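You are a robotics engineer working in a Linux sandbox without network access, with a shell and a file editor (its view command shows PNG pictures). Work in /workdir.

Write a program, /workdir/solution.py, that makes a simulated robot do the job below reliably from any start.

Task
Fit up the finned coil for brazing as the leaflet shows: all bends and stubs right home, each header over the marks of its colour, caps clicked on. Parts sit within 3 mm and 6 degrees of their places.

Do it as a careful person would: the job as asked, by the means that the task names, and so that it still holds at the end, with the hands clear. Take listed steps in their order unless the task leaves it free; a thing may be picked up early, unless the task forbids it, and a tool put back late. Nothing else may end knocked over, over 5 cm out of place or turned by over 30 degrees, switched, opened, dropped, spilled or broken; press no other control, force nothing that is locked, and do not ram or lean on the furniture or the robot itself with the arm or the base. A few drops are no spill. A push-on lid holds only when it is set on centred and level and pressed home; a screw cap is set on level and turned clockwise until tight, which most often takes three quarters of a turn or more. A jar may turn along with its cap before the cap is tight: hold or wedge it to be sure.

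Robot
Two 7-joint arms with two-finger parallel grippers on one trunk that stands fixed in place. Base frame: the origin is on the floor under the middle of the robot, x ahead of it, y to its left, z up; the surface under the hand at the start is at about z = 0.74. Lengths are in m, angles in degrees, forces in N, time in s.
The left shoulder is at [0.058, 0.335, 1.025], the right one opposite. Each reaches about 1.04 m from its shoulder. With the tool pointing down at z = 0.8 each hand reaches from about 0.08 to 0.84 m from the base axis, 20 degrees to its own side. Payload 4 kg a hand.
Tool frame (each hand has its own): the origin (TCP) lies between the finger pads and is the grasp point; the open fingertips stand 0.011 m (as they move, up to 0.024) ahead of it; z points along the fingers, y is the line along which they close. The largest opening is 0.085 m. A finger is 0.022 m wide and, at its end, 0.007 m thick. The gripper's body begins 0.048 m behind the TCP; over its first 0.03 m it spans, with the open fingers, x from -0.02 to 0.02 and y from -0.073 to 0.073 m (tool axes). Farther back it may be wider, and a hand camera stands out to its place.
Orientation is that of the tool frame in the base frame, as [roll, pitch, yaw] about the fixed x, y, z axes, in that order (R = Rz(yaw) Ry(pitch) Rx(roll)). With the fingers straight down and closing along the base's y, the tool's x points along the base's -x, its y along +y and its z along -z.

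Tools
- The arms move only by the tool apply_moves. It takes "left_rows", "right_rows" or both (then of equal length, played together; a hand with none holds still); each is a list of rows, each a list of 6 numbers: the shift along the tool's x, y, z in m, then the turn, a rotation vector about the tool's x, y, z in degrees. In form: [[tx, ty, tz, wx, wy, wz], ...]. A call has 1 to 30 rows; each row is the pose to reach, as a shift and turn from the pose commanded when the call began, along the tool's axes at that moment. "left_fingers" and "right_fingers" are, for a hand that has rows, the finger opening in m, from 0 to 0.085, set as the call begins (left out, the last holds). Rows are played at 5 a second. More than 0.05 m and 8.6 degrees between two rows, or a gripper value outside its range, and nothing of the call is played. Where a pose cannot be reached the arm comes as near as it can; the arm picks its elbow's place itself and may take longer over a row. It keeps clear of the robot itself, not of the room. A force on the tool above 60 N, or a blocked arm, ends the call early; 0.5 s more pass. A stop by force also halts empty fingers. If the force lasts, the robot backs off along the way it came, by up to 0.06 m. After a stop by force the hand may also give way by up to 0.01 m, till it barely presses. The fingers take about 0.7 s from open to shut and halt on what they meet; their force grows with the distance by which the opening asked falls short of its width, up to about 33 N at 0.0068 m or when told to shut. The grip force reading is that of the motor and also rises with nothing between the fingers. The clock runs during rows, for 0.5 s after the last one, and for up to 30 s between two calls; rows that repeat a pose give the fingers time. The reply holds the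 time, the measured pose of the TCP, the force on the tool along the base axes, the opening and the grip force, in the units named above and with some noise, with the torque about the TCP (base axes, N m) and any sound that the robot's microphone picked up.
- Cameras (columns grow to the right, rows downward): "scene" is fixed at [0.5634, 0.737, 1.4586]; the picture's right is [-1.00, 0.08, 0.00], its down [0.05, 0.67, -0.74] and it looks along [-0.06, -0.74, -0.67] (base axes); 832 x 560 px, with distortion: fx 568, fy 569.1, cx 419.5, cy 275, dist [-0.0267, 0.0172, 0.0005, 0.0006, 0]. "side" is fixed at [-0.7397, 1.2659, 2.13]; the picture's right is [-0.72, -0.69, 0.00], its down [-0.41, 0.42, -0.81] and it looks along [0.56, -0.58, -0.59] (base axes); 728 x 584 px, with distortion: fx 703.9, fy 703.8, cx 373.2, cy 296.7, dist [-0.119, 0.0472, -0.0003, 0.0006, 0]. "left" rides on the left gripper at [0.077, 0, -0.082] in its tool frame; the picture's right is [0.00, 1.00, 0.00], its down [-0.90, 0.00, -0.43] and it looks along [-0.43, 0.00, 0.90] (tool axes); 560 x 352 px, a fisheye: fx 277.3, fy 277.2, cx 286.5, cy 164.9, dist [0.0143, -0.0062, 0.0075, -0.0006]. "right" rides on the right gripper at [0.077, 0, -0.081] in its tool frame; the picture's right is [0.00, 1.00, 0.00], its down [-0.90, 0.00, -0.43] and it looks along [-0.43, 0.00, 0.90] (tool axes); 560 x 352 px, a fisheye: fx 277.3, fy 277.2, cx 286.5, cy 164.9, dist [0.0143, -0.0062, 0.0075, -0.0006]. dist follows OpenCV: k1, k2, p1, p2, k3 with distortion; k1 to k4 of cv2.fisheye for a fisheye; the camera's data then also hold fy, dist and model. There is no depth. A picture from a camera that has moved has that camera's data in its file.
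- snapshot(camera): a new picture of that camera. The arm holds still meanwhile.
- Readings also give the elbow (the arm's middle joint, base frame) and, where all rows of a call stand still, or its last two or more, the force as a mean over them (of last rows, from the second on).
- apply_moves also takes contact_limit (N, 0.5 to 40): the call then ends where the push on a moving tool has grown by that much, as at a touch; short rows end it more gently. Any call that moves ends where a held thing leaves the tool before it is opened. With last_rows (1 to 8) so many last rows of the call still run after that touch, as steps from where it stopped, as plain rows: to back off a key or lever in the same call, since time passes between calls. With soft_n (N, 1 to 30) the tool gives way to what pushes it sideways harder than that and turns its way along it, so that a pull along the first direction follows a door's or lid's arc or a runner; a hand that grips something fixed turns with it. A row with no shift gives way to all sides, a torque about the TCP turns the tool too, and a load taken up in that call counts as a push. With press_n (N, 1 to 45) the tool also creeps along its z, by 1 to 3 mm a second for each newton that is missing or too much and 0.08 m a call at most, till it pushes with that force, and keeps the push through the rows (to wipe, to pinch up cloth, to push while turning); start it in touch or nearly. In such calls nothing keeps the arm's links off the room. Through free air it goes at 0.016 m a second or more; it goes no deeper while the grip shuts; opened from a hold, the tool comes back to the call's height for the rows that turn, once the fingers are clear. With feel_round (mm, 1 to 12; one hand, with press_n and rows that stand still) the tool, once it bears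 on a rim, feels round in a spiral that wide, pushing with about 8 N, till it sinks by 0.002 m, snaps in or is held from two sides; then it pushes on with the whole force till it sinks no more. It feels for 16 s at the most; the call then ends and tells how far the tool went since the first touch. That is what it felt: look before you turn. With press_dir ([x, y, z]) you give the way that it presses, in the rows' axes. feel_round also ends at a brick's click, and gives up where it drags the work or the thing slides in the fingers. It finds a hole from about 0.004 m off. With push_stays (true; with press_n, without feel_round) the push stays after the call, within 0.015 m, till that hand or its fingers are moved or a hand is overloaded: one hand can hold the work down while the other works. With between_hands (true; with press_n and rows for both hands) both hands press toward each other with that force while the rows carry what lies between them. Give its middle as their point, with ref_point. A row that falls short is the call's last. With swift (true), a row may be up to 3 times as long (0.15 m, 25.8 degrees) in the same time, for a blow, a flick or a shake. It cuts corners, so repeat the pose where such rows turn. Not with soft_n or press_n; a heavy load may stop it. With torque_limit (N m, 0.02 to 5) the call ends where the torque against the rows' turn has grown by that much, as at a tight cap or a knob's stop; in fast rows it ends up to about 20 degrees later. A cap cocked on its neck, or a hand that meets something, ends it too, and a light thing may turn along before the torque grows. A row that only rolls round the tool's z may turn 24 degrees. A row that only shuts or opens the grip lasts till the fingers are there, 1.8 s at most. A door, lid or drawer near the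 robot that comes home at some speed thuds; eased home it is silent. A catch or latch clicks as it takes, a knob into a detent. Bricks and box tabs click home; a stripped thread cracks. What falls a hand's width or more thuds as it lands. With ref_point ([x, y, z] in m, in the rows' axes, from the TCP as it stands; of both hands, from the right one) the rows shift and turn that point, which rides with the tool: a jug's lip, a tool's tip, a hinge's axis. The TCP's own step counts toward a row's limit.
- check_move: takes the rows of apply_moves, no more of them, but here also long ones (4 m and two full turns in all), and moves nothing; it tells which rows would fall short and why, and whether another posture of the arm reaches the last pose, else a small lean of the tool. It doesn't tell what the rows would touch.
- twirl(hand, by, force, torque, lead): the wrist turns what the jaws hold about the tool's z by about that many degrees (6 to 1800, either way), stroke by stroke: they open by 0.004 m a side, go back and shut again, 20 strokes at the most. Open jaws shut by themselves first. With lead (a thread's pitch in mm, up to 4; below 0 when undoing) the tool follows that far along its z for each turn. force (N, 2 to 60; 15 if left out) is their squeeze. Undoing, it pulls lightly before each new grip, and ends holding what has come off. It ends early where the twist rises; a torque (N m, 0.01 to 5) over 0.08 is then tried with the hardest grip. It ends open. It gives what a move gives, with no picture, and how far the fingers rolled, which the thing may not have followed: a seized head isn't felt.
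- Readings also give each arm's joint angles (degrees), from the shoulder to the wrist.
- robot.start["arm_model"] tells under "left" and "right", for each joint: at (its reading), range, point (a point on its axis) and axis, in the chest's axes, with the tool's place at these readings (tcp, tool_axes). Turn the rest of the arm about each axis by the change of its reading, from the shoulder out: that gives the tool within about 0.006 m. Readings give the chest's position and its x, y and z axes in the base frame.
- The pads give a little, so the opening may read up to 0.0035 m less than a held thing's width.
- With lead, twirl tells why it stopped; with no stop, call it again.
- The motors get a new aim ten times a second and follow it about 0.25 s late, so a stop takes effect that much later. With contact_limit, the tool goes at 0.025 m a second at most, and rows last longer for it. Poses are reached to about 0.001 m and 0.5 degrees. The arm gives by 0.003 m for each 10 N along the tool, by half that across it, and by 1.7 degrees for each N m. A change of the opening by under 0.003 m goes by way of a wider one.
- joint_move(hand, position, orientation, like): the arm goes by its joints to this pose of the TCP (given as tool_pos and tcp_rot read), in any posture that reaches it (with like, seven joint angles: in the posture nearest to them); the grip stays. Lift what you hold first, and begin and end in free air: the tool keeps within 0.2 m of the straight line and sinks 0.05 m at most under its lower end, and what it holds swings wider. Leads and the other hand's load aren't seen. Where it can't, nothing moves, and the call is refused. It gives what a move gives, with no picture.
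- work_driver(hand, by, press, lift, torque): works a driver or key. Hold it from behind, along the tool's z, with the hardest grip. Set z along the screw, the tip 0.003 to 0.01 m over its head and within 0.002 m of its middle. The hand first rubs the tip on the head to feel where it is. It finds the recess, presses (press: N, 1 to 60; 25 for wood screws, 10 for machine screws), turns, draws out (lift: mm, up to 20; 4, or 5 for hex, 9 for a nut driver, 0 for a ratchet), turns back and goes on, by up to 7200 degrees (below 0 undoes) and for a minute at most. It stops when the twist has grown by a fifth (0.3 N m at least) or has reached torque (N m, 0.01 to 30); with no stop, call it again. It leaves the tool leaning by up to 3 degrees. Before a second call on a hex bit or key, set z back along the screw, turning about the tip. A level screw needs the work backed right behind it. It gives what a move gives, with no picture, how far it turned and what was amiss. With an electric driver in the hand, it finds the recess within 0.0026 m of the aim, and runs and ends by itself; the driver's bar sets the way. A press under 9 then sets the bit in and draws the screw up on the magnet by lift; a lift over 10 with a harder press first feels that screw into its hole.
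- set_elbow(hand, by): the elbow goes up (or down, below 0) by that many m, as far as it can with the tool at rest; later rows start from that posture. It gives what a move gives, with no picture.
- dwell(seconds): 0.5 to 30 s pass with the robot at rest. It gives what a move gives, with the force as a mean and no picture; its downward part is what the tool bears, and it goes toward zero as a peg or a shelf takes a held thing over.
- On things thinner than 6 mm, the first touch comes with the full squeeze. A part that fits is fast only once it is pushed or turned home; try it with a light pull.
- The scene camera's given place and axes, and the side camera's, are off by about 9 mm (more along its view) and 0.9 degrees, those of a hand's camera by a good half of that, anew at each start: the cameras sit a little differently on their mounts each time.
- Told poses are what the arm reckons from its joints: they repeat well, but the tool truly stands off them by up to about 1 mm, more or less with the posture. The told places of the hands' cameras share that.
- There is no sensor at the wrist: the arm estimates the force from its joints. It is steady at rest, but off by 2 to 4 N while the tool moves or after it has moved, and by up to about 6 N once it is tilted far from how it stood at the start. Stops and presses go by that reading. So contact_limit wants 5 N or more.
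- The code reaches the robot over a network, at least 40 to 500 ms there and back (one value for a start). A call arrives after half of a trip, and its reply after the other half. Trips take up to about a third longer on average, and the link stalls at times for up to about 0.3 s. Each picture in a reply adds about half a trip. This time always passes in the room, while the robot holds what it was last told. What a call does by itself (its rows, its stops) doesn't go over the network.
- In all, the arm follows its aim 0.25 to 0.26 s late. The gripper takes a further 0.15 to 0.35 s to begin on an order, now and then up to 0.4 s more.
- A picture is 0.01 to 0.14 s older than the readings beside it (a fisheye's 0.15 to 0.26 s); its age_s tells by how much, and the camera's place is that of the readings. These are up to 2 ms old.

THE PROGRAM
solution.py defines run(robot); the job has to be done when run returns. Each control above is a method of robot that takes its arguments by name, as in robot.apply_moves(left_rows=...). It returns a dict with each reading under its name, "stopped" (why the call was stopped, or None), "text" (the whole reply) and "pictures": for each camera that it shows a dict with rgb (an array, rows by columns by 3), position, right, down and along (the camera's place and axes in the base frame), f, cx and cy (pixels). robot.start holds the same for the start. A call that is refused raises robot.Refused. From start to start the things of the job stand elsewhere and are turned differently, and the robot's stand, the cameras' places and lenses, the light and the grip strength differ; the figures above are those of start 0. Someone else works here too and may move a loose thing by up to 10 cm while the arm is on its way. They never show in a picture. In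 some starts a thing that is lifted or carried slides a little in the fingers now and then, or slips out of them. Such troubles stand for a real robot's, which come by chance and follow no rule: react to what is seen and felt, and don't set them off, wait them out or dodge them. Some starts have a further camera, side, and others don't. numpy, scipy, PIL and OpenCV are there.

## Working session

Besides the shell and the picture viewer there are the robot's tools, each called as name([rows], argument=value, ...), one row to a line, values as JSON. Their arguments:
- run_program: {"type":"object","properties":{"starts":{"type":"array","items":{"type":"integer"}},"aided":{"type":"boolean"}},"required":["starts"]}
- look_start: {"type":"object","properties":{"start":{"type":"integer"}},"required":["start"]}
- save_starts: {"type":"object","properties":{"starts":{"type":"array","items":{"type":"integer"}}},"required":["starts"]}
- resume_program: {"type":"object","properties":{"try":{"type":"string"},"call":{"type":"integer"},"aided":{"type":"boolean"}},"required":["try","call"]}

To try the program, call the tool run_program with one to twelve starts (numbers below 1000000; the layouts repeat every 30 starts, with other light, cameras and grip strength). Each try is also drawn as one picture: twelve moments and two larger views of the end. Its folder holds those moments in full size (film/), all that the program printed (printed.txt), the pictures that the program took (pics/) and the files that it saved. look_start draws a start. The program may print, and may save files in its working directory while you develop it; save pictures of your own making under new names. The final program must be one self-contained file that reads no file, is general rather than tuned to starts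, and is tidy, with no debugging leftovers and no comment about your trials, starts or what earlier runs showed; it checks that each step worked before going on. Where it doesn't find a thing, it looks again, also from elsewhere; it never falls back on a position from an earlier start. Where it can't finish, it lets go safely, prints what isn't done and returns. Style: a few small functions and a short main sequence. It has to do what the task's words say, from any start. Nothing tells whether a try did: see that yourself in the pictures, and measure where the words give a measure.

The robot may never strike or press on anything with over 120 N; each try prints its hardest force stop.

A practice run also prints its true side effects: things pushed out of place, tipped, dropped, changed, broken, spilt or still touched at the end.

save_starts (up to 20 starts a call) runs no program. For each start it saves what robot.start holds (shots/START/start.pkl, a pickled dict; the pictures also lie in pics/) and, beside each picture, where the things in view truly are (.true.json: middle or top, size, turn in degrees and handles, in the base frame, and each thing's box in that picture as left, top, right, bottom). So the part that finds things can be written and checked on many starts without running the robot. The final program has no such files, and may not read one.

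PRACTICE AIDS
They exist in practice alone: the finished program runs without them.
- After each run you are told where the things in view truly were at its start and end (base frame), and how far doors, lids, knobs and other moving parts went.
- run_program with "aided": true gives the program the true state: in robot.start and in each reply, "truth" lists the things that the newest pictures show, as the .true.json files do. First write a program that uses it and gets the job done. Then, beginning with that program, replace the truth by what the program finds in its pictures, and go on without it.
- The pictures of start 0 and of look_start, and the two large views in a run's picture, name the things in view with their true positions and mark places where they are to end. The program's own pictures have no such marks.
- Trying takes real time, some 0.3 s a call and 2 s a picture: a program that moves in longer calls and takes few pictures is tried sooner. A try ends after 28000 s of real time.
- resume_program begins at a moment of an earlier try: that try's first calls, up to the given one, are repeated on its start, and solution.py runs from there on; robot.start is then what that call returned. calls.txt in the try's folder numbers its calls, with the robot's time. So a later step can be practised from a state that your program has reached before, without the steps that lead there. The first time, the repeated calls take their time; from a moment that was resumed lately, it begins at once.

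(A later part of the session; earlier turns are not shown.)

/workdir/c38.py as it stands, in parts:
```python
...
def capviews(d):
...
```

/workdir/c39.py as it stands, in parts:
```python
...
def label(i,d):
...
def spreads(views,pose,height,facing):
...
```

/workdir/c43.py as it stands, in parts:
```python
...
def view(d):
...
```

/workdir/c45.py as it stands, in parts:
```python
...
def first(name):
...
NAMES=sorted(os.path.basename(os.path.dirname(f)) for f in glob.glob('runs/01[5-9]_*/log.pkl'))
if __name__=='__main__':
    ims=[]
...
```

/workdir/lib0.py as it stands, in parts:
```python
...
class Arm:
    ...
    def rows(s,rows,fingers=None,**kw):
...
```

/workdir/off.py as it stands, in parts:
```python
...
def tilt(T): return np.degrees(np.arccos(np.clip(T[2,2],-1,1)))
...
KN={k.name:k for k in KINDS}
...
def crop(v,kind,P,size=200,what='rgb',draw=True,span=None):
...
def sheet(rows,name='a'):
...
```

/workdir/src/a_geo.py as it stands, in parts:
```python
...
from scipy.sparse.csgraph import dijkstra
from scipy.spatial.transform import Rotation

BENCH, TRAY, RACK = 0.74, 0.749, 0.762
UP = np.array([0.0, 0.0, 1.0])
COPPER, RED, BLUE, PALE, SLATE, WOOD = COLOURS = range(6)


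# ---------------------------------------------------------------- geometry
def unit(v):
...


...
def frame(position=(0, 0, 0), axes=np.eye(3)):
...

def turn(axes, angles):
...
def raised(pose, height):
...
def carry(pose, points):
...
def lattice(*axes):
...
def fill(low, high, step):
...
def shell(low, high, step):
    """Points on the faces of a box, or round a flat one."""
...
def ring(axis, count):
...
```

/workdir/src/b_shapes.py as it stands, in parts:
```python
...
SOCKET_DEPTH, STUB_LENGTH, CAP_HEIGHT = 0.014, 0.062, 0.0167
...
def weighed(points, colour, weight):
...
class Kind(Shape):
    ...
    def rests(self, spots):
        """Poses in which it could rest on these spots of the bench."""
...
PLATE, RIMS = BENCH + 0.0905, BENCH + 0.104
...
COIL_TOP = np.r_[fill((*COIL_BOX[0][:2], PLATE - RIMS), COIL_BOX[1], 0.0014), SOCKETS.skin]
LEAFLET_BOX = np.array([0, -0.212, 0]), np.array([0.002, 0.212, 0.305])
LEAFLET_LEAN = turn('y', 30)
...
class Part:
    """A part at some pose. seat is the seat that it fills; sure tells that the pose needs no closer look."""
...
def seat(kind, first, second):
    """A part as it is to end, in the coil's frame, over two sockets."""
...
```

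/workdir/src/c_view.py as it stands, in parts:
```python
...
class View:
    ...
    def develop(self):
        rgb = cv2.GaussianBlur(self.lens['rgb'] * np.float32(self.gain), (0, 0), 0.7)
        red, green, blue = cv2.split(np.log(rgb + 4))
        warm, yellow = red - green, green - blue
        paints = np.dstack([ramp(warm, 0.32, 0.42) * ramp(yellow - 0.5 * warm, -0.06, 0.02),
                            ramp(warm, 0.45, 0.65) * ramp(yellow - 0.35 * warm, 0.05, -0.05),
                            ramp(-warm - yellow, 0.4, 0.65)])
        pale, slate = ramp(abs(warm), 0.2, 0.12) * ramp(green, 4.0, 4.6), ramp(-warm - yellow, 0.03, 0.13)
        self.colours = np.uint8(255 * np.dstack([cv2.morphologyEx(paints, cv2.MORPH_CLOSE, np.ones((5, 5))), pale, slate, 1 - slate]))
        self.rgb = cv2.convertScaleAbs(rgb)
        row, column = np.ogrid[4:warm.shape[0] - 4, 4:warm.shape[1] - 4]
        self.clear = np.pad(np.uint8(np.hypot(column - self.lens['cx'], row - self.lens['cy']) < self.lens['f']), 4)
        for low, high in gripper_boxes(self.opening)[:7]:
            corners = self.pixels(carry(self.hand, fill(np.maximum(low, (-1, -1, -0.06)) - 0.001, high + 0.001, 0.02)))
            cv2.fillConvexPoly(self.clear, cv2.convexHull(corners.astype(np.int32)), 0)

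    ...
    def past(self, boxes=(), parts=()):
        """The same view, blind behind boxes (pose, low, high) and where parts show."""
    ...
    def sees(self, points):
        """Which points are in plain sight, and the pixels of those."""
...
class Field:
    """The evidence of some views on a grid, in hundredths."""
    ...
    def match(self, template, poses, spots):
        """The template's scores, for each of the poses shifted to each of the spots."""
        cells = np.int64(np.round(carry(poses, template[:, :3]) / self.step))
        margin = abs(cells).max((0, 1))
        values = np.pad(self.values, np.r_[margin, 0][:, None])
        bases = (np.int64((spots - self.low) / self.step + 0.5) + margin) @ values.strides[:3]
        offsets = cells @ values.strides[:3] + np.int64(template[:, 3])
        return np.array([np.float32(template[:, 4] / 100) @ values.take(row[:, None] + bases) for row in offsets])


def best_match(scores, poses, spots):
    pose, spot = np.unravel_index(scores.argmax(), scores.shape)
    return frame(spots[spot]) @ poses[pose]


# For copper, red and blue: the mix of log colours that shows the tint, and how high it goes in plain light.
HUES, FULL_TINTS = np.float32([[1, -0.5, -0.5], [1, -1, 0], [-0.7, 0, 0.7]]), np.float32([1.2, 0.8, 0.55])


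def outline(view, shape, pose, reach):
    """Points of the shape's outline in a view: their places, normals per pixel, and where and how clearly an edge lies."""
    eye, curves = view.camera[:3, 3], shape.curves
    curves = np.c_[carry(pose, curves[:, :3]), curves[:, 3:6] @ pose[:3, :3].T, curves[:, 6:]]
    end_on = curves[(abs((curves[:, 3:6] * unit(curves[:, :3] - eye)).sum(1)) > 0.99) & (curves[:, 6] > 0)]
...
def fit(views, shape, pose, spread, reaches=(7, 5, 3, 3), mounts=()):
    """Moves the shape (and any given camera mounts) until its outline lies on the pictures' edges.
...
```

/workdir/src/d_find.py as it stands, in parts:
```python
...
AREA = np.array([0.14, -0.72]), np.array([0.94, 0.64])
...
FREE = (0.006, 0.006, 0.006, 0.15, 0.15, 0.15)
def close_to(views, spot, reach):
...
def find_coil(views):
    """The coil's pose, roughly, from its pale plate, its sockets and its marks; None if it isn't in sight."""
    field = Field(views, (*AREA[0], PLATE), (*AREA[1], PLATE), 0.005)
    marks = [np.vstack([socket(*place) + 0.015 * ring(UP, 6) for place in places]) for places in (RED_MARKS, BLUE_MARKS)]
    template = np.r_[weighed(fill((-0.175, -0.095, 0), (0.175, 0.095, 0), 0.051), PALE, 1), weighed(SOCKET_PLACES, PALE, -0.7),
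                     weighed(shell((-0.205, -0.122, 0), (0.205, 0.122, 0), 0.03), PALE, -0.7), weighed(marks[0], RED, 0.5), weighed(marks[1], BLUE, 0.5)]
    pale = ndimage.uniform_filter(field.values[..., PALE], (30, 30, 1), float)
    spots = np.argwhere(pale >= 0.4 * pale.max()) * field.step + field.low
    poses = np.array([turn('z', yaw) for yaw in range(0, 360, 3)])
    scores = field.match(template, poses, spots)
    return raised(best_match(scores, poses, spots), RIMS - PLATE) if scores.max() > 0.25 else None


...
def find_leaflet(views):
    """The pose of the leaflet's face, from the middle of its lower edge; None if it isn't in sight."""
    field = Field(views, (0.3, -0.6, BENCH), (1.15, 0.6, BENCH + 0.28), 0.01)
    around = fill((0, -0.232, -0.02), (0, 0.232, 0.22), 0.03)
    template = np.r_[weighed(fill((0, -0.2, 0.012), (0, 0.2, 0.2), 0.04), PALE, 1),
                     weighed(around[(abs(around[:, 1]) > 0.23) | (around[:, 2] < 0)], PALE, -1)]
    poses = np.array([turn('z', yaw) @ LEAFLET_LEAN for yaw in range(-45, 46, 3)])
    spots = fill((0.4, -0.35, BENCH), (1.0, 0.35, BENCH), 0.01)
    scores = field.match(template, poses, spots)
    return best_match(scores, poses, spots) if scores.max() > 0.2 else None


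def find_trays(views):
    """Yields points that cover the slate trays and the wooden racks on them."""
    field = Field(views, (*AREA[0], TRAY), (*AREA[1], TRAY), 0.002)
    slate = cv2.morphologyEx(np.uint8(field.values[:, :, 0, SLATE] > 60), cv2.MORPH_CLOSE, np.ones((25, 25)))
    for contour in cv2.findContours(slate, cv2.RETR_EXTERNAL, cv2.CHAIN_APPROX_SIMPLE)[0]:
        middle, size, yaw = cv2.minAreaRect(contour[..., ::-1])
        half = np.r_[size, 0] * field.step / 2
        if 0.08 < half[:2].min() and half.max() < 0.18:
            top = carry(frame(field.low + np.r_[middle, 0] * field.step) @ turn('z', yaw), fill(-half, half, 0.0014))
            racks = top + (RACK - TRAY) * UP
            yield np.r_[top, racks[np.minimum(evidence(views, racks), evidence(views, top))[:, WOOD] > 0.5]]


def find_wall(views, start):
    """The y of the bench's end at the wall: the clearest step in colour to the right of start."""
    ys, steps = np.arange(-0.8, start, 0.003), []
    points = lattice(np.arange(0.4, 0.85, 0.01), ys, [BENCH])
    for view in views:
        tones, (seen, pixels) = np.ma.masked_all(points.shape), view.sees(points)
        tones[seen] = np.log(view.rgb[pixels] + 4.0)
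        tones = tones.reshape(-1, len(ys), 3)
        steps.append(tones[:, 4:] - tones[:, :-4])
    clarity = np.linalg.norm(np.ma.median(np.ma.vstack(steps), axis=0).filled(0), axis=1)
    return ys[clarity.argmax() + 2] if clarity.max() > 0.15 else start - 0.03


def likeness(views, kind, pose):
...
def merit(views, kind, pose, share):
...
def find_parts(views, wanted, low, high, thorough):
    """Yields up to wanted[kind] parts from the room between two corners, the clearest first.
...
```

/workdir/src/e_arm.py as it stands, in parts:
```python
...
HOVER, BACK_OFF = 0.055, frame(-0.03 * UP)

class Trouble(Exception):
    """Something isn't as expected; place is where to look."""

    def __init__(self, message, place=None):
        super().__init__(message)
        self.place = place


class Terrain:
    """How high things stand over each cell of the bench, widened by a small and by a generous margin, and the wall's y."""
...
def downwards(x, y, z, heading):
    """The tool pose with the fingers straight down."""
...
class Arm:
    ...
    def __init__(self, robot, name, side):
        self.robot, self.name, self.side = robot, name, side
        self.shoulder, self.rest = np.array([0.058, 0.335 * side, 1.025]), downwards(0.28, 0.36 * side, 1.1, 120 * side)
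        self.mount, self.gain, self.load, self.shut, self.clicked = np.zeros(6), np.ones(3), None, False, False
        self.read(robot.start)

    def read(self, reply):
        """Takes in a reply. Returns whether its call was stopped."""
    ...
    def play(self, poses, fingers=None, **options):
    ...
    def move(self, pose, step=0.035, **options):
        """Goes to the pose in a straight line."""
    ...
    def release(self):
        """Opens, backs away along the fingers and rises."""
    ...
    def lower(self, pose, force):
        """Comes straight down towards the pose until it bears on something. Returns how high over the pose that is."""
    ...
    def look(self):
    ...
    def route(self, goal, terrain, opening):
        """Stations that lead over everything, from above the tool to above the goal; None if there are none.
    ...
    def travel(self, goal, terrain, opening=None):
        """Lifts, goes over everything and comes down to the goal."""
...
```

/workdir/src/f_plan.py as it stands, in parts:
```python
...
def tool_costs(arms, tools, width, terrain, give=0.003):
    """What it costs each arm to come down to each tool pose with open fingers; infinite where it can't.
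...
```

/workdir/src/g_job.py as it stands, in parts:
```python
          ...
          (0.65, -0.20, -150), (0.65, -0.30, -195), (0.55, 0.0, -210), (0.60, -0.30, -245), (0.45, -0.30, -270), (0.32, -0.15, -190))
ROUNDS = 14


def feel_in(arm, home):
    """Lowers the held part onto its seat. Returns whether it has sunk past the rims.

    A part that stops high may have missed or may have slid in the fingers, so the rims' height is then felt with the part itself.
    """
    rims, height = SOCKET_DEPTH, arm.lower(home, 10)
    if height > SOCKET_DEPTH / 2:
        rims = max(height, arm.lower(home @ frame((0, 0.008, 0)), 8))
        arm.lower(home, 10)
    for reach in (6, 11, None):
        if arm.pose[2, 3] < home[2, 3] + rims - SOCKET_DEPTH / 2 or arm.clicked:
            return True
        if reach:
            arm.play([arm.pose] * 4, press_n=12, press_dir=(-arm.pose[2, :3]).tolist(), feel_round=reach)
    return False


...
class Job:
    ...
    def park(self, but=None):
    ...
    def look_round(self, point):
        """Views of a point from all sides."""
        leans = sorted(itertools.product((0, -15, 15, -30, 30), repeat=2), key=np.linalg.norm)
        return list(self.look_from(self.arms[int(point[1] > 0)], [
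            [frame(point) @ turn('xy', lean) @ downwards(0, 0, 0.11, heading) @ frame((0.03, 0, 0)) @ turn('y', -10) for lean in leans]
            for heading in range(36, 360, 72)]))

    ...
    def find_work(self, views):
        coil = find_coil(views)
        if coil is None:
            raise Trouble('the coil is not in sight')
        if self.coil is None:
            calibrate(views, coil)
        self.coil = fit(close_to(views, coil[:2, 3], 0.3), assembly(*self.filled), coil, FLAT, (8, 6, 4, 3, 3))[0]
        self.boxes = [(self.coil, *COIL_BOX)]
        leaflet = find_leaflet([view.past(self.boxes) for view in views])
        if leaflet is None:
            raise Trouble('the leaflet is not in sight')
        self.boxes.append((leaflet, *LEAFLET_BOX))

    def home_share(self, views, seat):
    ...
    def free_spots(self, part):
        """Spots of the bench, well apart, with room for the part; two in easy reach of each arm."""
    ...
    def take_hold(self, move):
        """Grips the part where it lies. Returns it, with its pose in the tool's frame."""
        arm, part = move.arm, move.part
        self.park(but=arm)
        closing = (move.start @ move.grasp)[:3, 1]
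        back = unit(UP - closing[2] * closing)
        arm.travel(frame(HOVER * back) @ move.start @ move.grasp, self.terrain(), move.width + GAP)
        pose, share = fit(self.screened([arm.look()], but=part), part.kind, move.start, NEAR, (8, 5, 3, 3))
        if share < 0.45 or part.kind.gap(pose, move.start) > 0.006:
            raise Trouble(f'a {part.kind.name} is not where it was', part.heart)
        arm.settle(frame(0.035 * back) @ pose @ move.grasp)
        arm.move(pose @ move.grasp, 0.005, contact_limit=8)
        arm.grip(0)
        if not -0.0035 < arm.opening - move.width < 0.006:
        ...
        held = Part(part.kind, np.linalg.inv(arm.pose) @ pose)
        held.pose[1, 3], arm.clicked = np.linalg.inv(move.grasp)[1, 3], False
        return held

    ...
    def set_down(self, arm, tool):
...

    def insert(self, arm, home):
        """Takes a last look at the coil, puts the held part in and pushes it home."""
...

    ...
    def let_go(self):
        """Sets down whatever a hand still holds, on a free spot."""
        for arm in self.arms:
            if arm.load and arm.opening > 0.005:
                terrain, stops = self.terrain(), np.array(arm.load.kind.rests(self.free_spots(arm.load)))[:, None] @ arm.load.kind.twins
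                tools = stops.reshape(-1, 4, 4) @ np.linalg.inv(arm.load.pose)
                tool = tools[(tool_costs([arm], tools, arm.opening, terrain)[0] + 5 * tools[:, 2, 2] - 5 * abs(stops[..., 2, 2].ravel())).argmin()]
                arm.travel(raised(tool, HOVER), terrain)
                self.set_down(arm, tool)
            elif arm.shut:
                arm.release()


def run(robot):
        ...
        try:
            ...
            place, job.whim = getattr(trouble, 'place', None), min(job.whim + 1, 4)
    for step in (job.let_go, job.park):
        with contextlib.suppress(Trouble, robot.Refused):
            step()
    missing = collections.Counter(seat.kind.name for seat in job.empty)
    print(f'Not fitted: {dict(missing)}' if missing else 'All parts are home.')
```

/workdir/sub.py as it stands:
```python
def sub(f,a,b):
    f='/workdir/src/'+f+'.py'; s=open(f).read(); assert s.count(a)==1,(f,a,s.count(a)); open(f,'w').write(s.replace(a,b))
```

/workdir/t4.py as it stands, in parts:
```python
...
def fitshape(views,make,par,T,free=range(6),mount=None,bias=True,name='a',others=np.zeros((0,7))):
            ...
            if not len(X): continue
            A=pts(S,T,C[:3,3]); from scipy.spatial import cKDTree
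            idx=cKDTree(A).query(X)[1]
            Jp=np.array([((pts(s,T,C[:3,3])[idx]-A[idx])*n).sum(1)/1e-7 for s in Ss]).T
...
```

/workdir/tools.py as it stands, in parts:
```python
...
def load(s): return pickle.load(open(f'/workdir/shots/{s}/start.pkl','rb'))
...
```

View /workdir/tmp/a.png

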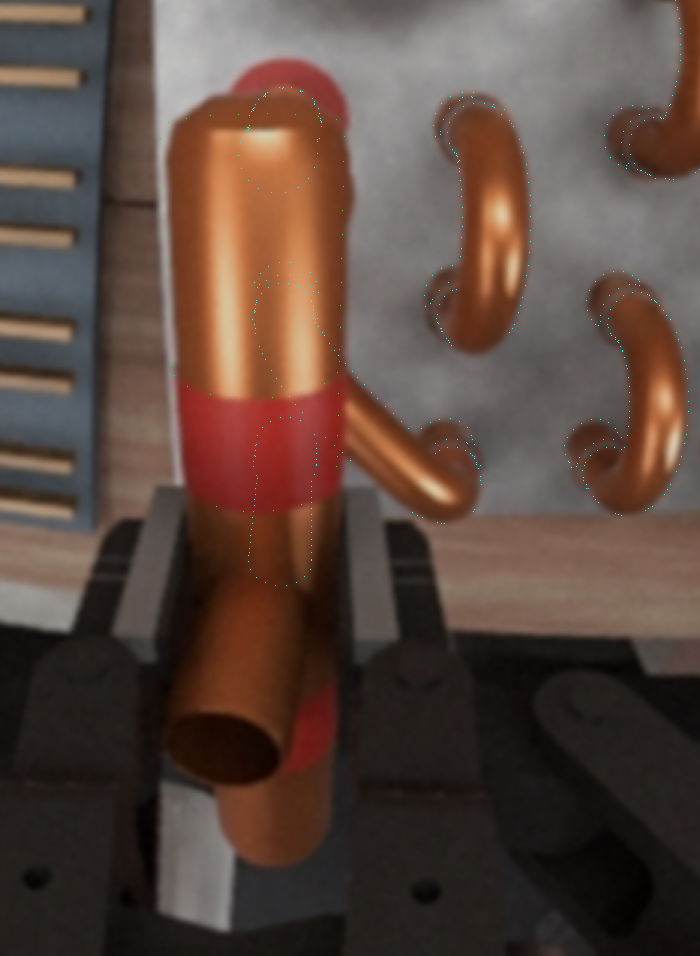

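```bash
cd /workdir && cp -r src old/src_0210 && python - <<'EOF'
from sub import sub
# trays
sub('b_shapes','''LEAFLET_BOX =''','''TRAY_HALF = np.array([0.152, 0.102, 0])
# The racks on each tray (middle and half size): rails, the block for the stubs, and pegs.
TRAY_RACKS = ([(x + side, 0, 0.0025, 0.097) for x in (-0.123, -0.062, 0, 0.062, 0.123) for side in (-0.0113, 0.0113)],
              [(x + side, 0, 0.0025, 0.097) for x in (-0.123, -0.066) for side in (-0.0113, 0.0113)] + [(-0.006, 0, 0.015, 0.095)]
              + [(x, y, 0.006, 0.006) for x in (0.056, 0.124) for y in (-0.05, 0.05)])
LEAFLET_BOX =''')
sub('c_view','''        return np.array([np.float32(template[:, 4] / 100) @ values.take(row[:, None] + bases) for row in offsets])


def best_match(scores, poses, spots):
    pose, spot = np.unravel_index(scores.argmax(), scores.shape)
    return frame(spots[spot]) @ poses[pose]
''','''        return np.array([np.float32(template[:, 4] / 100) @ values.take(row[:, None] + bases) for row in offsets])

    def locate(self, name, template, yaws, spots, least, lean=np.eye(4)):
        """The pose in which the template matches best."""
        poses = np.array([turn('z', yaw) @ lean for yaw in yaws])
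        scores = self.match(template, poses, spots)
        if scores.max() < least:
            raise Trouble(f'the {name} is not in sight')
        pose, spot = np.unravel_index(scores.argmax(), scores.shape)
        return frame(spots[spot]) @ poses[pose]

    def patches(self, colour, size):
        """The places of a flat grid round which much of the colour shows."""
        share = ndimage.uniform_filter(self.values[..., colour], (round(size / self.step),) * 2 + (1,), float)
        return np.argwhere(share >= 0.4 * share.max()) * self.step + self.low
''')
sub('d_find','''    """The coil's pose, roughly, from its pale plate, its sockets and its marks; None if it isn't in sight."""''','''    """The coil's pose, roughly, from its pale plate, its sockets and its marks."""''')
sub('d_find','''    pale = ndimage.uniform_filter(field.values[..., PALE], (30, 30, 1), float)
    spots = np.argwhere(pale >= 0.4 * pale.max()) * field.step + field.low
    poses = np.array([turn('z', yaw) for yaw in range(0, 360, 3)])
    scores = field.match(template, poses, spots)
    return raised(best_match(scores, poses, spots), RIMS - PLATE) if scores.max() > 0.25 else None
''','''    return raised(field.locate('coil', template, range(0, 360, 3), field.patches(PALE, 0.15), 0.25), RIMS - PLATE)
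''')
sub('d_find','''from the middle of its lower edge; None if it isn't in sight."""''','''from the middle of its lower edge."""''')
sub('d_find','''    poses = np.array([turn('z', yaw) @ LEAFLET_LEAN for yaw in range(-45, 46, 3)])
    spots = fill((0.4, -0.35, BENCH), (1.0, 0.35, BENCH), 0.01)
    scores = field.match(template, poses, spots)
    return best_match(scores, poses, spots) if scores.max() > 0.2 else None
''','''    return field.locate('leaflet', template, range(-45, 46, 3), fill((0.4, -0.35, BENCH), (1.0, 0.35, BENCH), 0.01), 0.2, LEAFLET_LEAN)
''')
s=open('src/d_find.py').read(); a=s.index('def find_trays'); b=s.index('def find_wall')
s=s[:a]+'''def find_trays(views):
    """Yields points that cover the slate trays and the racks on them."""
    field = Field(views, (*AREA[0], TRAY), (*AREA[1], TRAY), 0.003)
    top, edge = fill(-TRAY_HALF, TRAY_HALF, 0.0014), np.array([0.006, 0.006, 0])
    for racks in TRAY_RACKS:
        wood = np.vstack([fill((x - a, y - b, 0), (x + a, y + b, 0), 0.0014) for x, y, a, b in racks])
        slate = fill(edge - TRAY_HALF, TRAY_HALF - edge, 0.007)
        slate = slate[cKDTree(wood).query(slate)[0] > 0.006]
        template = np.r_[weighed(slate[::7], SLATE, 1), weighed(wood[::len(wood) // 60], SLATE, -0.7),
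                         weighed(shell(-TRAY_HALF - edge, TRAY_HALF + edge, 0.025), SLATE, -0.7)]
        pose = field.locate('tray', template, np.arange(0, 360, 1.5), field.patches(SLATE, 0.15), 0.1)
        yield carry(pose, np.r_[top, wood + (RACK - TRAY) * UP])


'''+s[b:]
open('src/d_find.py','w').write(s)
sub('a_geo','from scipy.spatial.transform','from scipy.spatial import cKDTree\nfrom scipy.spatial.transform')
sub('e_arm','''class Trouble(Exception):
    """Something isn't as expected; place is where to look."""

    def __init__(self, message, place=None):
        super().__init__(message)
        self.place = place


''','')
sub('a_geo','''COLOURS = range(6)

''','''COLOURS = range(5)


class Trouble(Exception):
    """Something isn't as expected; place is where to look."""

    def __init__(self, message, place=None):
        super().__init__(message)
        self.place = place

''')
sub('a_geo','SLATE, WOOD =','SLATE =')
sub('c_view','pale, slate, 1 - slate]','pale, slate]')
sub('g_job','''        if coil is None:
            raise Trouble('the coil is not in sight')
''','')
sub('g_job','''        leaflet = find_leaflet([view.past(self.boxes) for view in views])
        if leaflet is None:
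            raise Trouble('the leaflet is not in sight')
        self.boxes.append((leaflet, *LEAFLET_BOX))
''','''        self.boxes.append((find_leaflet([view.past(self.boxes) for view in views]), *LEAFLET_BOX))
''')
EOF
cat > c49.py <<'EOF'
from c45 import *
import off
def one(name):
    J,views=first(name); sc=[]
    _m=Field.match
    def m(self,t,p,s):
        r=_m(self,t,p,s); sc.append((round(float(r.max()),2),len(s))); return r
    Field.match=m; t0=time.time(); G=list(find_trays(views)); dt=time.time()-t0; Field.match=_m
    xs,ys=np.arange(.2,.8,.001),np.arange(-.62,.62,.001); P=lattice(xs,ys,[RACK]); tot=np.zeros((len(P),3)); n=np.zeros((len(P),1))
    out=[]
    for g in G:
        c=g.mean(0); xs,ys=np.arange(-.18,.18,.001)+c[0],np.arange(-.13,.13,.001)+c[1]; P=lattice(xs,ys,[RACK-.001]); tot=np.zeros((len(P),3)); n=np.zeros((len(P),1))
        for v in close_to(views,c[:2],.3):
            s,px=v.sees(P); tot[s]+=v.rgb[px]; n[s]+=1
        im=np.uint8(np.clip(tot/(n+1e-6)*1.2,0,255)).reshape(len(xs),len(ys),3); M=np.zeros(im.shape[:2],np.uint8); M2=M.copy()
        ij=np.round((g[:,:2]-(xs[0],ys[0]))/.001).astype(int).clip(0,np.array(M.shape)-1); hi=g[:,2]>TRAY+.005
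        M[ij[hi,0],ij[hi,1]]=1; M2[ij[:,0],ij[:,1]]=1
        for mm in (M,M2): cv2.drawContours(im,cv2.findContours(cv2.morphologyEx(mm,cv2.MORPH_CLOSE,np.ones((3,3))),cv2.RETR_EXTERNAL,cv2.CHAIN_APPROX_NONE)[0],-1,(0,255,0),1)
        out.append(cv2.resize(im[:360,:260],(130,180),interpolation=cv2.INTER_AREA))
    im=np.hstack(out); cv2.putText(im,name[9:],(2,12),0,.5,(255,255,0),1)
    return f'{name[4:]} {sc} {dt:.1f}s',im
if __name__=='__main__':
    ims=[]
    for o,im in Pool(2).imap(one,NAMES): print(o,end=' | '); ims.append(im)
    sheet([ims[i:i+6] for i in range(0,len(ims),6)])
EOF
OMP_NUM_THREADS=1 OPENBLAS_NUM_THREADS=1 python c49.py
```

```text
start0 [(0.6, 22882), (0.72, 22882)] 4.9s | start10 [(0.4, 4046), (0.76, 4046)] 0.7s | start3 [(0.51, 5542), (0.71, 5542)] 0.9s | start8 [(0.45, 5895), (0.71, 5895)] 0.9s | start1 [(0.59, 7346), (0.73, 7346)] 1.2s | start14 [(0.35, 5030), (0.67, 5030)] 0.8s | start17 [(0.47, 7595), (0.42, 7595)] 1.4s | start2 [(0.58, 7483), (0.71, 7483)] 1.2s | start21 [(0.52, 6750), (0.76, 6750)] 1.1s | start29 [(0.4, 5529), (0.69, 5529)] 0.9s | start7 [(0.61, 7487), (0.68, 7487)] 1.3s | start9 [(0.41, 4481), (0.79, 4481)] 0.8s | start12 [(0.58, 6350), (0.73, 6350)] 1.0s | start15 [(0.48, 6177), (0.76, 6177)] 1.0s | start16 [(0.43, 5596), (0.74, 5596)] 0.9s | start18 [(0.62, 8947), (0.65, 8947)] 1.5s | start2 [(0.56, 7060), (0.7, 7060)] 1.2s | start5 [(0.57, 6105), (0.68, 6105)] 1.0s | start6 [(0.57, 7163), (0.72, 7163)] 1.3s | start7 [(0.63, 7619), (0.66, 7619)] 1.2s | start19 [(0.53, 6308), (0.63, 6308)] 1.1s | start20 [(0.54, 5311), (0.69, 5311)] 0.8s | start22 [(0.59, 7222), (0.68, 7222)] 1.3s | start23 [(0.42, 5060), (0.77, 5060)] 0.8s | start24 [(0.55, 6752), (0.69, 6752)] 1.0s | start25 [(0.58, 8178), (0.72, 8178)] 1.2s | 
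```

View /workdir/tmp/a.png

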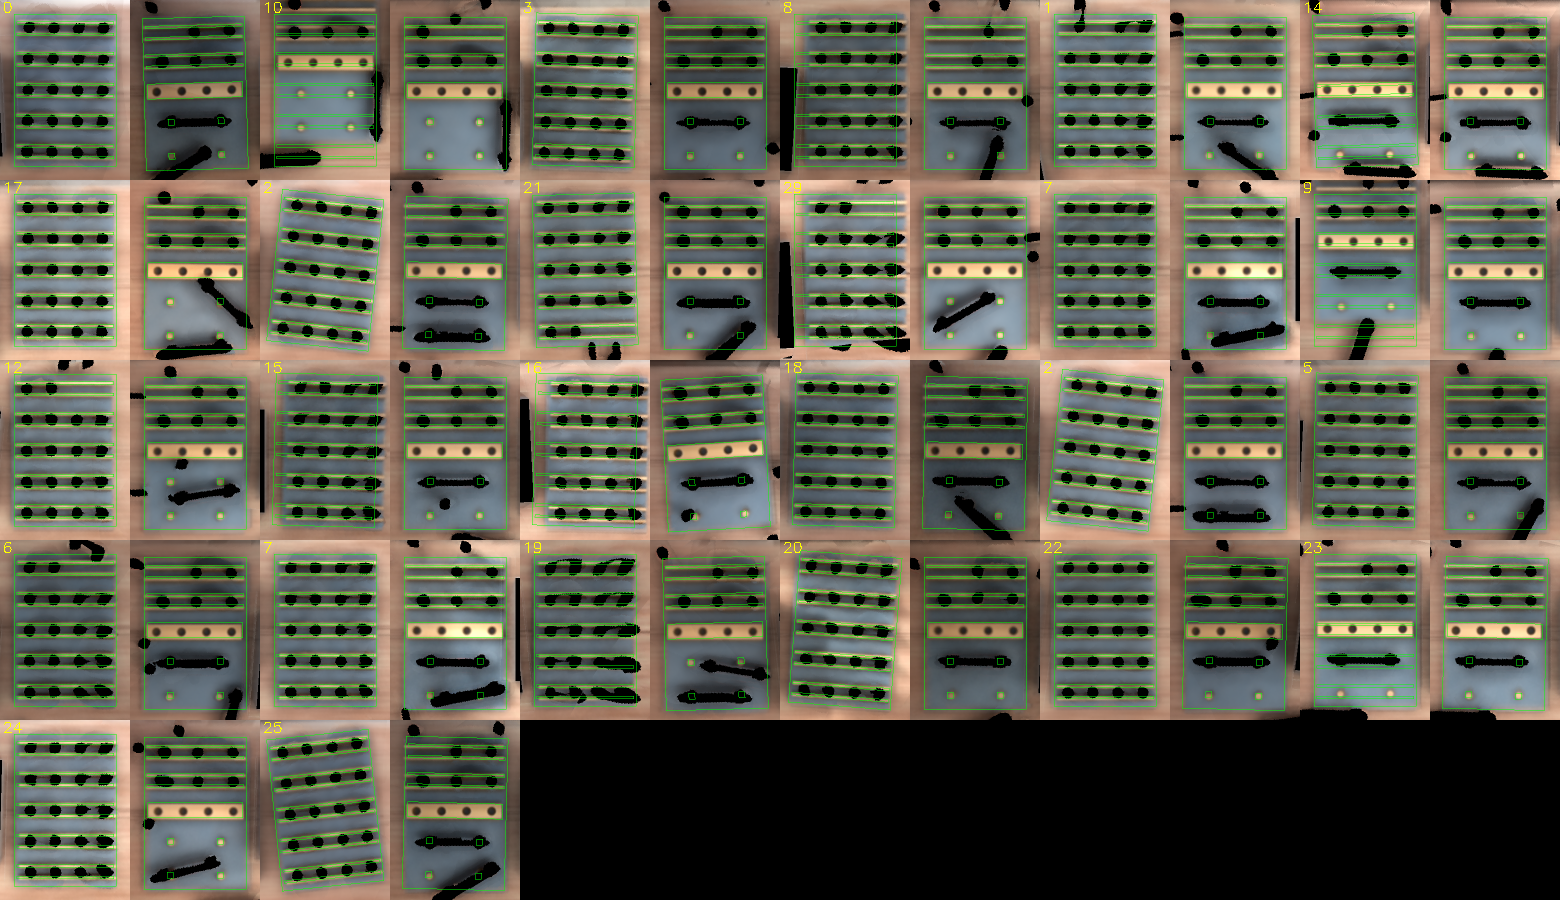

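```bash
cd /workdir && python - <<'EOF'
from sub import sub
sub('b_shapes','''TRAY_RACKS = ([(x + side, 0, 0.0025, 0.097) for x in (-0.123, -0.062, 0, 0.062, 0.123) for side in (-0.0113, 0.0113)],
              [(x + side, 0, 0.0025, 0.097) for x in (-0.123, -0.066) for side in (-0.0113, 0.0113)] + [(-0.006, 0, 0.015, 0.095)]
              + [(x, y, 0.006, 0.006) for x in (0.056, 0.124) for y in (-0.05, 0.05)])
''','''TRAY_RACKS = ([(x + side, 0, 0.0025, 0.097) for x in (-0.123, -0.066) for side in (-0.0113, 0.0113)] + [(-0.006, 0, 0.015, 0.095)]
              + [(x, y, 0.006, 0.006) for x in (0.056, 0.124) for y in (-0.05, 0.05)],
              [(x + side, 0, 0.0025, 0.097) for x in (-0.123, -0.062, 0, 0.062, 0.123) for side in (-0.0113, 0.0113)])
''')
sub('c_view','''    def patches(self, colour, size):
        """The places of a flat grid round which much of the colour shows."""
        share = ndimage.uniform_filter(self.values[..., colour], (round(size / self.step),) * 2 + (1,), float)
        return np.argwhere(share >= 0.4 * share.max()) * self.step + self.low
''','''    def patches(self, colour, least):
        """The places of a flat grid round which much of the colour shows, compared with the best place."""
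        share = ndimage.uniform_filter(self.values[..., colour], (round(0.15 / self.step),) * 2 + (1,), float)
        return np.argwhere(share >= least * share.max()) * self.step + self.low
''')
sub('d_find','field.patches(PALE, 0.15)','field.patches(PALE, 0.4)')
sub('d_find','''    top, edge = fill(-TRAY_HALF, TRAY_HALF, 0.0014), np.array([0.006, 0.006, 0])
''','''    top, edge, spots = fill(-TRAY_HALF, TRAY_HALF, 0.0014), np.array([0.006, 0.006, 0]), field.patches(SLATE, 0.12)
''')
sub('d_find','''field.patches(SLATE, 0.15), 0.1)
''','''spots, 0.1)
        spots = spots[np.linalg.norm(spots - pose[:3, 3], axis=1) > 0.2]
''')
EOF
OMP_NUM_THREADS=1 OPENBLAS_NUM_THREADS=1 python c49.py
```

```text
start0 [(0.72, 45117), (0.6, 33195)] 9.1s | start10 [(0.76, 18294), (0.51, 8770)] 2.9s | start3 [(0.71, 20720), (0.59, 11780)] 3.9s | start8 [(0.71, 20174), (0.57, 10187)] 3.3s | start1 [(0.73, 21691), (0.59, 10894)] 3.6s | start14 [(0.67, 19566), (0.45, 9206)] 2.3s | start17 [(0.42, 22501), (0.47, 12735)] 3.1s | start2 [(0.71, 25417), (0.58, 14353)] 4.0s | start21 [(0.76, 21069), (0.52, 9985)] 2.5s | start29 [(0.69, 20704), (0.49, 9821)] 2.8s | start7 [(0.68, 21546), (0.61, 10871)] 2.7s | start9 [(0.79, 19371), (0.52, 9123)] 3.0s | start12 [(0.73, 22203), (0.58, 11910)] 4.0s | start15 [(0.76, 20933), (0.58, 10397)] 3.1s | start16 [(0.74, 21753), (0.62, 11509)] 2.8s | start18 [(0.65, 28953), (0.62, 18156)] 4.4s | start2 [(0.7, 23624), (0.56, 12674)] 3.2s | start5 [(0.68, 21963), (0.57, 11647)] 3.1s | start6 [(0.72, 21335), (0.57, 10496)] 2.7s | start7 [(0.66, 21560), (0.63, 10992)] 2.6s | start19 [(0.63, 20362), (0.53, 10549)] 2.7s | start20 [(0.69, 20193), (0.54, 11496)] 2.7s | start22 [(0.68, 22386), (0.59, 13250)] 2.7s | start23 [(0.77, 20914), (0.53, 10213)] 2.6s | start24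 [(0.69, 21116), (0.55, 10216)] 2.5s | start25 [(0.72, 24246), (0.58, 12941)] 3.9s | 
```

View /workdir/tmp/a.png

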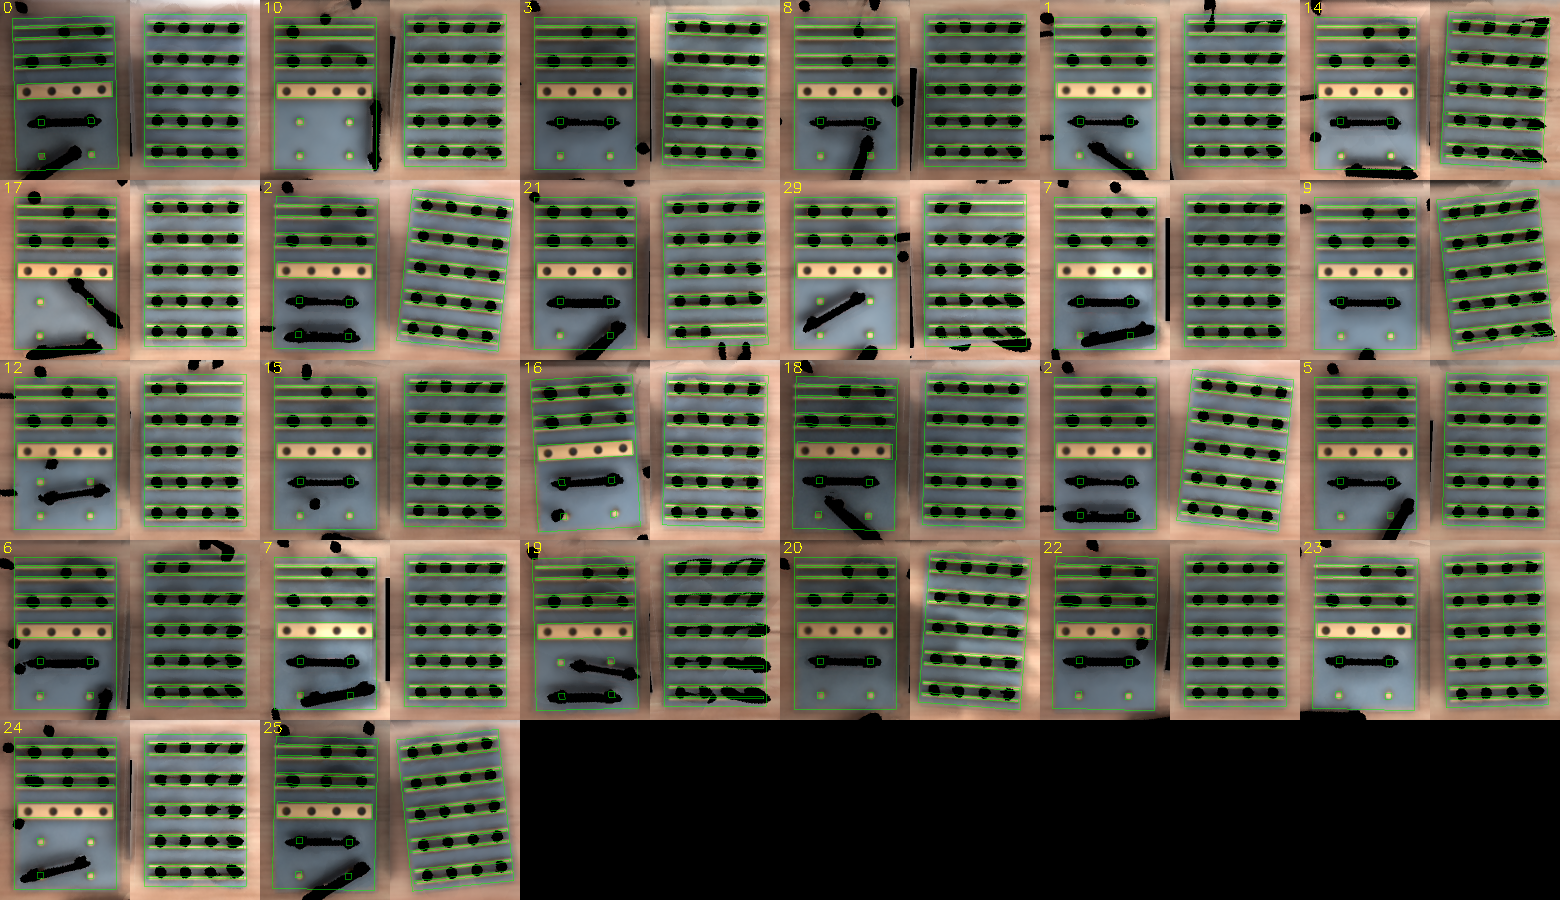

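```bash
cd /workdir && python - <<'EOF'
from sub import sub
sub('g_job','''    rims, height = SOCKET_DEPTH, arm.lower(home, 10)
    if height > SOCKET_DEPTH / 2:
        rims = max(height, arm.lower(home @ frame((0, 0.008, 0)), 8))
        arm.lower(home, 10)
    for reach in (6, 11, None):
        if arm.pose[2, 3] < home[2, 3] + rims - SOCKET_DEPTH / 2 or arm.clicked:
            return True
        if reach:
            arm.play([arm.pose] * 4, press_n=12, press_dir=(-arm.pose[2, :3]).tolist(), feel_round=reach)
    return False
''','''    height = arm.lower(home, 10)
    if height < SOCKET_DEPTH / 2 or arm.clicked:
        return True
    sunk = max(height, arm.lower(home @ frame((0, 0.008, 0)), 8)) - SOCKET_DEPTH / 2
    if any(arm.lower(frame(shift) @ home, 10) < sunk or arm.clicked for shift in PROBES):
        return True
    arm.play([arm.pose] * 4, press_n=12, press_dir=(-arm.pose[2, :3]).tolist(), feel_round=11)
    return arm.pose[2, 3] - home[2, 3] < sunk or arm.clicked
''')
sub('g_job','''ROUNDS = 14
''','''# The shifts with which a part is tried again on its seat.
PROBES = (0 * UP, *0.0025 * ring(UP, 6), *0.0047 * ring(UP, 10), 0 * UP)
ROUNDS = 14
''')
sub('g_job','''        """Sets down whatever a hand still holds, on a free spot."""
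        for arm in self.arms:
            if arm.load and arm.opening > 0.005:
                terrain, stops = self.terrain(), np.array(arm.load.kind.rests(self.free_spots(arm.load)))[:, None] @ arm.load.kind.twins
                tools = stops.reshape(-1, 4, 4) @ np.linalg.inv(arm.load.pose)
                tool = tools[(tool_costs([arm], tools, arm.opening, terrain)[0] + 5 * tools[:, 2, 2] - 5 * abs(stops[..., 2, 2].ravel())).argmin()]
                arm.travel(raised(tool, HOVER), terrain)
                self.set_down(arm, tool)
            elif arm.shut:
                arm.release()
''','''        """Empties both hands."""
        for arm in self.arms:
            if arm.load and arm.opening > 0.005:
                self.put_aside(arm)
            elif arm.shut:
                arm.release()
''')
sub('g_job','''    def insert(self, arm, home):''','''    def put_aside(self, arm):
        """Sets the held part down on a free spot, upright if it can, or else back where it was taken from."""
        kind, terrain = arm.load.kind, self.terrain()
        stops = (np.array(kind.rests(self.free_spots(arm.load)))[:, None] @ kind.twins).reshape(-1, 4, 4)
        tools = stops @ np.linalg.inv(arm.load.pose)
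        costs = tool_costs([arm], tools, arm.opening, terrain)[0] + 5 * tools[:, 2, 2] - 5 * abs(stops[:, 2, 2])
        tools = tools[np.argsort(costs)[:np.isfinite(costs).sum()]]
        tool = next((tool for tool in tools[:40] if arm.route(raised(tool, HOVER), terrain, 0) is not None), arm.source)
        arm.travel(raised(tool, HOVER), terrain)
        self.set_down(arm, tool)

    def insert(self, arm, home):''')
sub('g_job','''        held.pose[1, 3], arm.clicked = np.linalg.inv(move.grasp)[1, 3], False
''','''        held.pose[1, 3], arm.source, arm.clicked = np.linalg.inv(move.grasp)[1, 3], arm.pose, False
''')
sub('e_arm','''        self.mount, self.gain, self.load, self.shut, self.clicked = np.zeros(6), np.ones(3), None, False, False
''','''        self.mount, self.gain = np.zeros(6), np.ones(3)
        self.load, self.source, self.shut, self.clicked = None, None, False, False
''')
sub('g_job','''    for step in (job.let_go, job.park):
        with contextlib.suppress(Trouble, robot.Refused):
            step()
''','''    with contextlib.suppress(Trouble, robot.Refused):
        job.let_go()
        job.park()
''')
sub('g_job','''downwards(0, 0, 0.11, heading) @ frame((0.03, 0, 0)) @ turn('y', -10)''','''downwards(0, 0, 0.105, heading) @ frame((0.045, 0, 0)) @ turn('y', -18)''')
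EOF
python - <<'EOF'
import sys; sys.path.insert(0,'/workdir')
from off import *
print(.0025*ring(UP,6))
T=downwards(0, 0, 0.105, 0) @ frame((0.045, 0, 0)) @ turn('y', -18)
cam=carry(T,np.array([[.077,0,-.082]]))[0]; ax=T[:3,:3]@(-.43,0,.9); print(T,cam,ax,np.degrees(np.arccos(unit(-cam)@unit(ax))))
tip=carry(T,np.array([[0,0,.011]]))[0]; print('angle target-vs-tip',np.degrees(np.arccos(unit(-cam)@unit(tip-cam))))
EOF
cat c38.py; OMP_NUM_THREADS=1 OPENBLAS_NUM_THREADS=1 python c39.py | awk '$0 ~ /t *(7|8|9|1[0-9])[0-9] / || 1' | awk '{m=$0; sub(/.*margin /,"",m); split(m,a," "); if (a[1]<0.15) print}'
```

```text
[[-0.002  0.001  0.   ]
 [-0.002 -0.002  0.   ]
 [ 0.001 -0.002  0.   ]
 [ 0.002 -0.001  0.   ]
 [ 0.002  0.002 -0.   ]
 [-0.001  0.002  0.   ]]
[[-0.951  0.     0.309 -0.045]
 [ 0.     1.     0.     0.   ]
 [-0.309  0.    -0.951  0.105]
 [ 0.     0.     0.     1.   ]] [-0.144  0.     0.159] [ 0.687  0.    -0.723] 1.4910892841700285
angle target-vs-tip 15.576949455669759
from off import *
def capviews(d):
    out=[]
    for tag,h,T,w,p,m,g in d[5]:
        p=dict(p); p['rgb']=cv2.imdecode(p['rgb'],1); out.append(View(p,T,w,m,g).past(d[4]))
    return out
D=pickle.load(open('tmp/caps.pkl','rb'))
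if __name__=='__main__':
    rows=[]
    for i,d in enumerate(D):
        if tilt(d[3])<5 and not (d[0]=='018_start15'): continue
        k=KN[d[2]]; r=[]
        for v in capviews(d):
            im=crop(v,k,d[3],size=100,span=2.2,draw=False); c=v.pixels(carry(d[3],k.skin)); c=(c.max(0)+c.min(0))/2
            q=(v.pixels(carry(d[3],np.array([[0,0,-.004],[0,0,-.012]])))-c)*2.2+50; cv2.line(im,*[tuple(x.astype(int).tolist()) for x in q],(0,255,0),1); r.append(im)
        r+=[r[0]*0]*(5-len(r)); cv2.putText(r[0],f'{i} t{tilt(d[3]):.0f}',(2,12),0,.45,(255,255,0),1); rows.append(r)
    sheet([sum(rows[i:i+3],[]) for i in range(0,len(rows),3)])
32 start16 red  err  90 t 90 share 0.90 margin -0.69 closed [0.22 0.43 0.33 0.47 0.37] open []
48 start22 red  err 180 t 90 share 0.72 margin -0.03 closed [] open [1.64 1.79]
66 start25 red  err   0 t180 share 0.67 margin 0.14 closed [] open [1.15 1.34 0.77 1.7  1.36]
```

```bash
cd /workdir && cat > c50.py <<'EOF'
from c39 import *
i=int(sys.argv[1]); d=c38.D[i]; k=KN[d[2]]; z=label(i,d); rows=[]
def fr(views,kind,starts,enough):
    fits=[fit(views,kind,s,FREE) for s in starts]; fits.sort(key=lambda f:-merit(views,kind,*f))
    seen=[]
    for P,sh in fits:
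        if any(P[:3,2]@q>.95 for q in seen): continue
        seen.append(P[:3,2])
        print(f'dot {P[:3,2]@z:.2f} t{tilt(P):.0f} share {sh:.2f} like {likeness(views,kind,P):.2f} merit {merit(views,kind,P,sh):.2f}',spreads(views,P,CAP_HEIGHT,1),spreads(views,P,0,-1))
        if len(rows)<3: rows.append([crop(v,kind,P,size=200,span=5) for v in views])
    return fits[0]
off.fit_resting=fr; h=Part(k,d[3]).heart
list(find_parts(c38.capviews(d),collections.Counter([k]),np.maximum(h-.05,(-1,-1,BENCH)),h+.04,True)); sheet(rows)
EOF
python c50.py 48
```

```text
dot -1.00 t88 share 0.72 like 0.77 merit 1.58 [] [0.34]
dot 0.98 t101 share 0.62 like 0.78 merit 1.55 [] [1.64 1.79]
dot 0.10 t96 share 0.63 like 0.78 merit 1.52 [0.28] [0.58]
dot 0.16 t150 share 0.55 like 0.75 merit 1.45 [] [0.16 0.23 0.52 0.35 0.79]
dot -0.94 t109 share 0.50 like 0.77 merit 1.42 [] [0.59 0.6 ]
dot -0.20 t127 share 0.46 like 0.77 merit 1.38 [] [0.7  0.34 0.54]
dot 0.27 t160 share 0.50 like 0.74 merit 1.37 [] [0.35 0.24 0.6  0.08 0.64]
dot 0.07 t86 share 0.60 like 0.77 merit 1.37 [0.56] [0.45]
dot -0.31 t127 share 0.43 like 0.76 merit 1.34 [] [0.33 0.65 0.67]
dot -0.41 t149 share 0.43 like 0.76 merit 1.33 [] [0.26 0.4  0.37 0.43 0.52]
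dot -0.26 t157 share 0.50 like 0.73 merit 1.28 [] [0.4  0.37 0.36 0.12 0.26]
dot -0.04 t9 share 0.51 like 0.73 merit 1.21 [0.32 0.21 0.42 0.07 0.38] []
dot 0.89 t90 share 0.35 like 0.78 merit 1.13 [0.46] [1.35]
dot 0.03 t63 share 0.47 like 0.77 merit 1.09 [0.58 0.81] []
dot 0.85 t62 share 0.44 like 0.77 merit 1.06 [0.57 0.58] []
dot -0.58 t91 share 0.28 like 0.77 merit 1.05 [0.54] [0.41]
dot 0.27 t63 share 0.41 like 0.77 merit 1.03 [0.62 0.34 0.51] []
dot -0.24 t63 share 0.41 like 0.77 merit 1.03 [0.77 0.27 0.64] []
dot -0.91 t68 share 0.39 like 0.77 merit 1.01 [0.64 1.72 1.92] []
dot -0.71 t55 share 0.39 like 0.76 merit 1.00 [1.71 0.33 1.7 ] []
```

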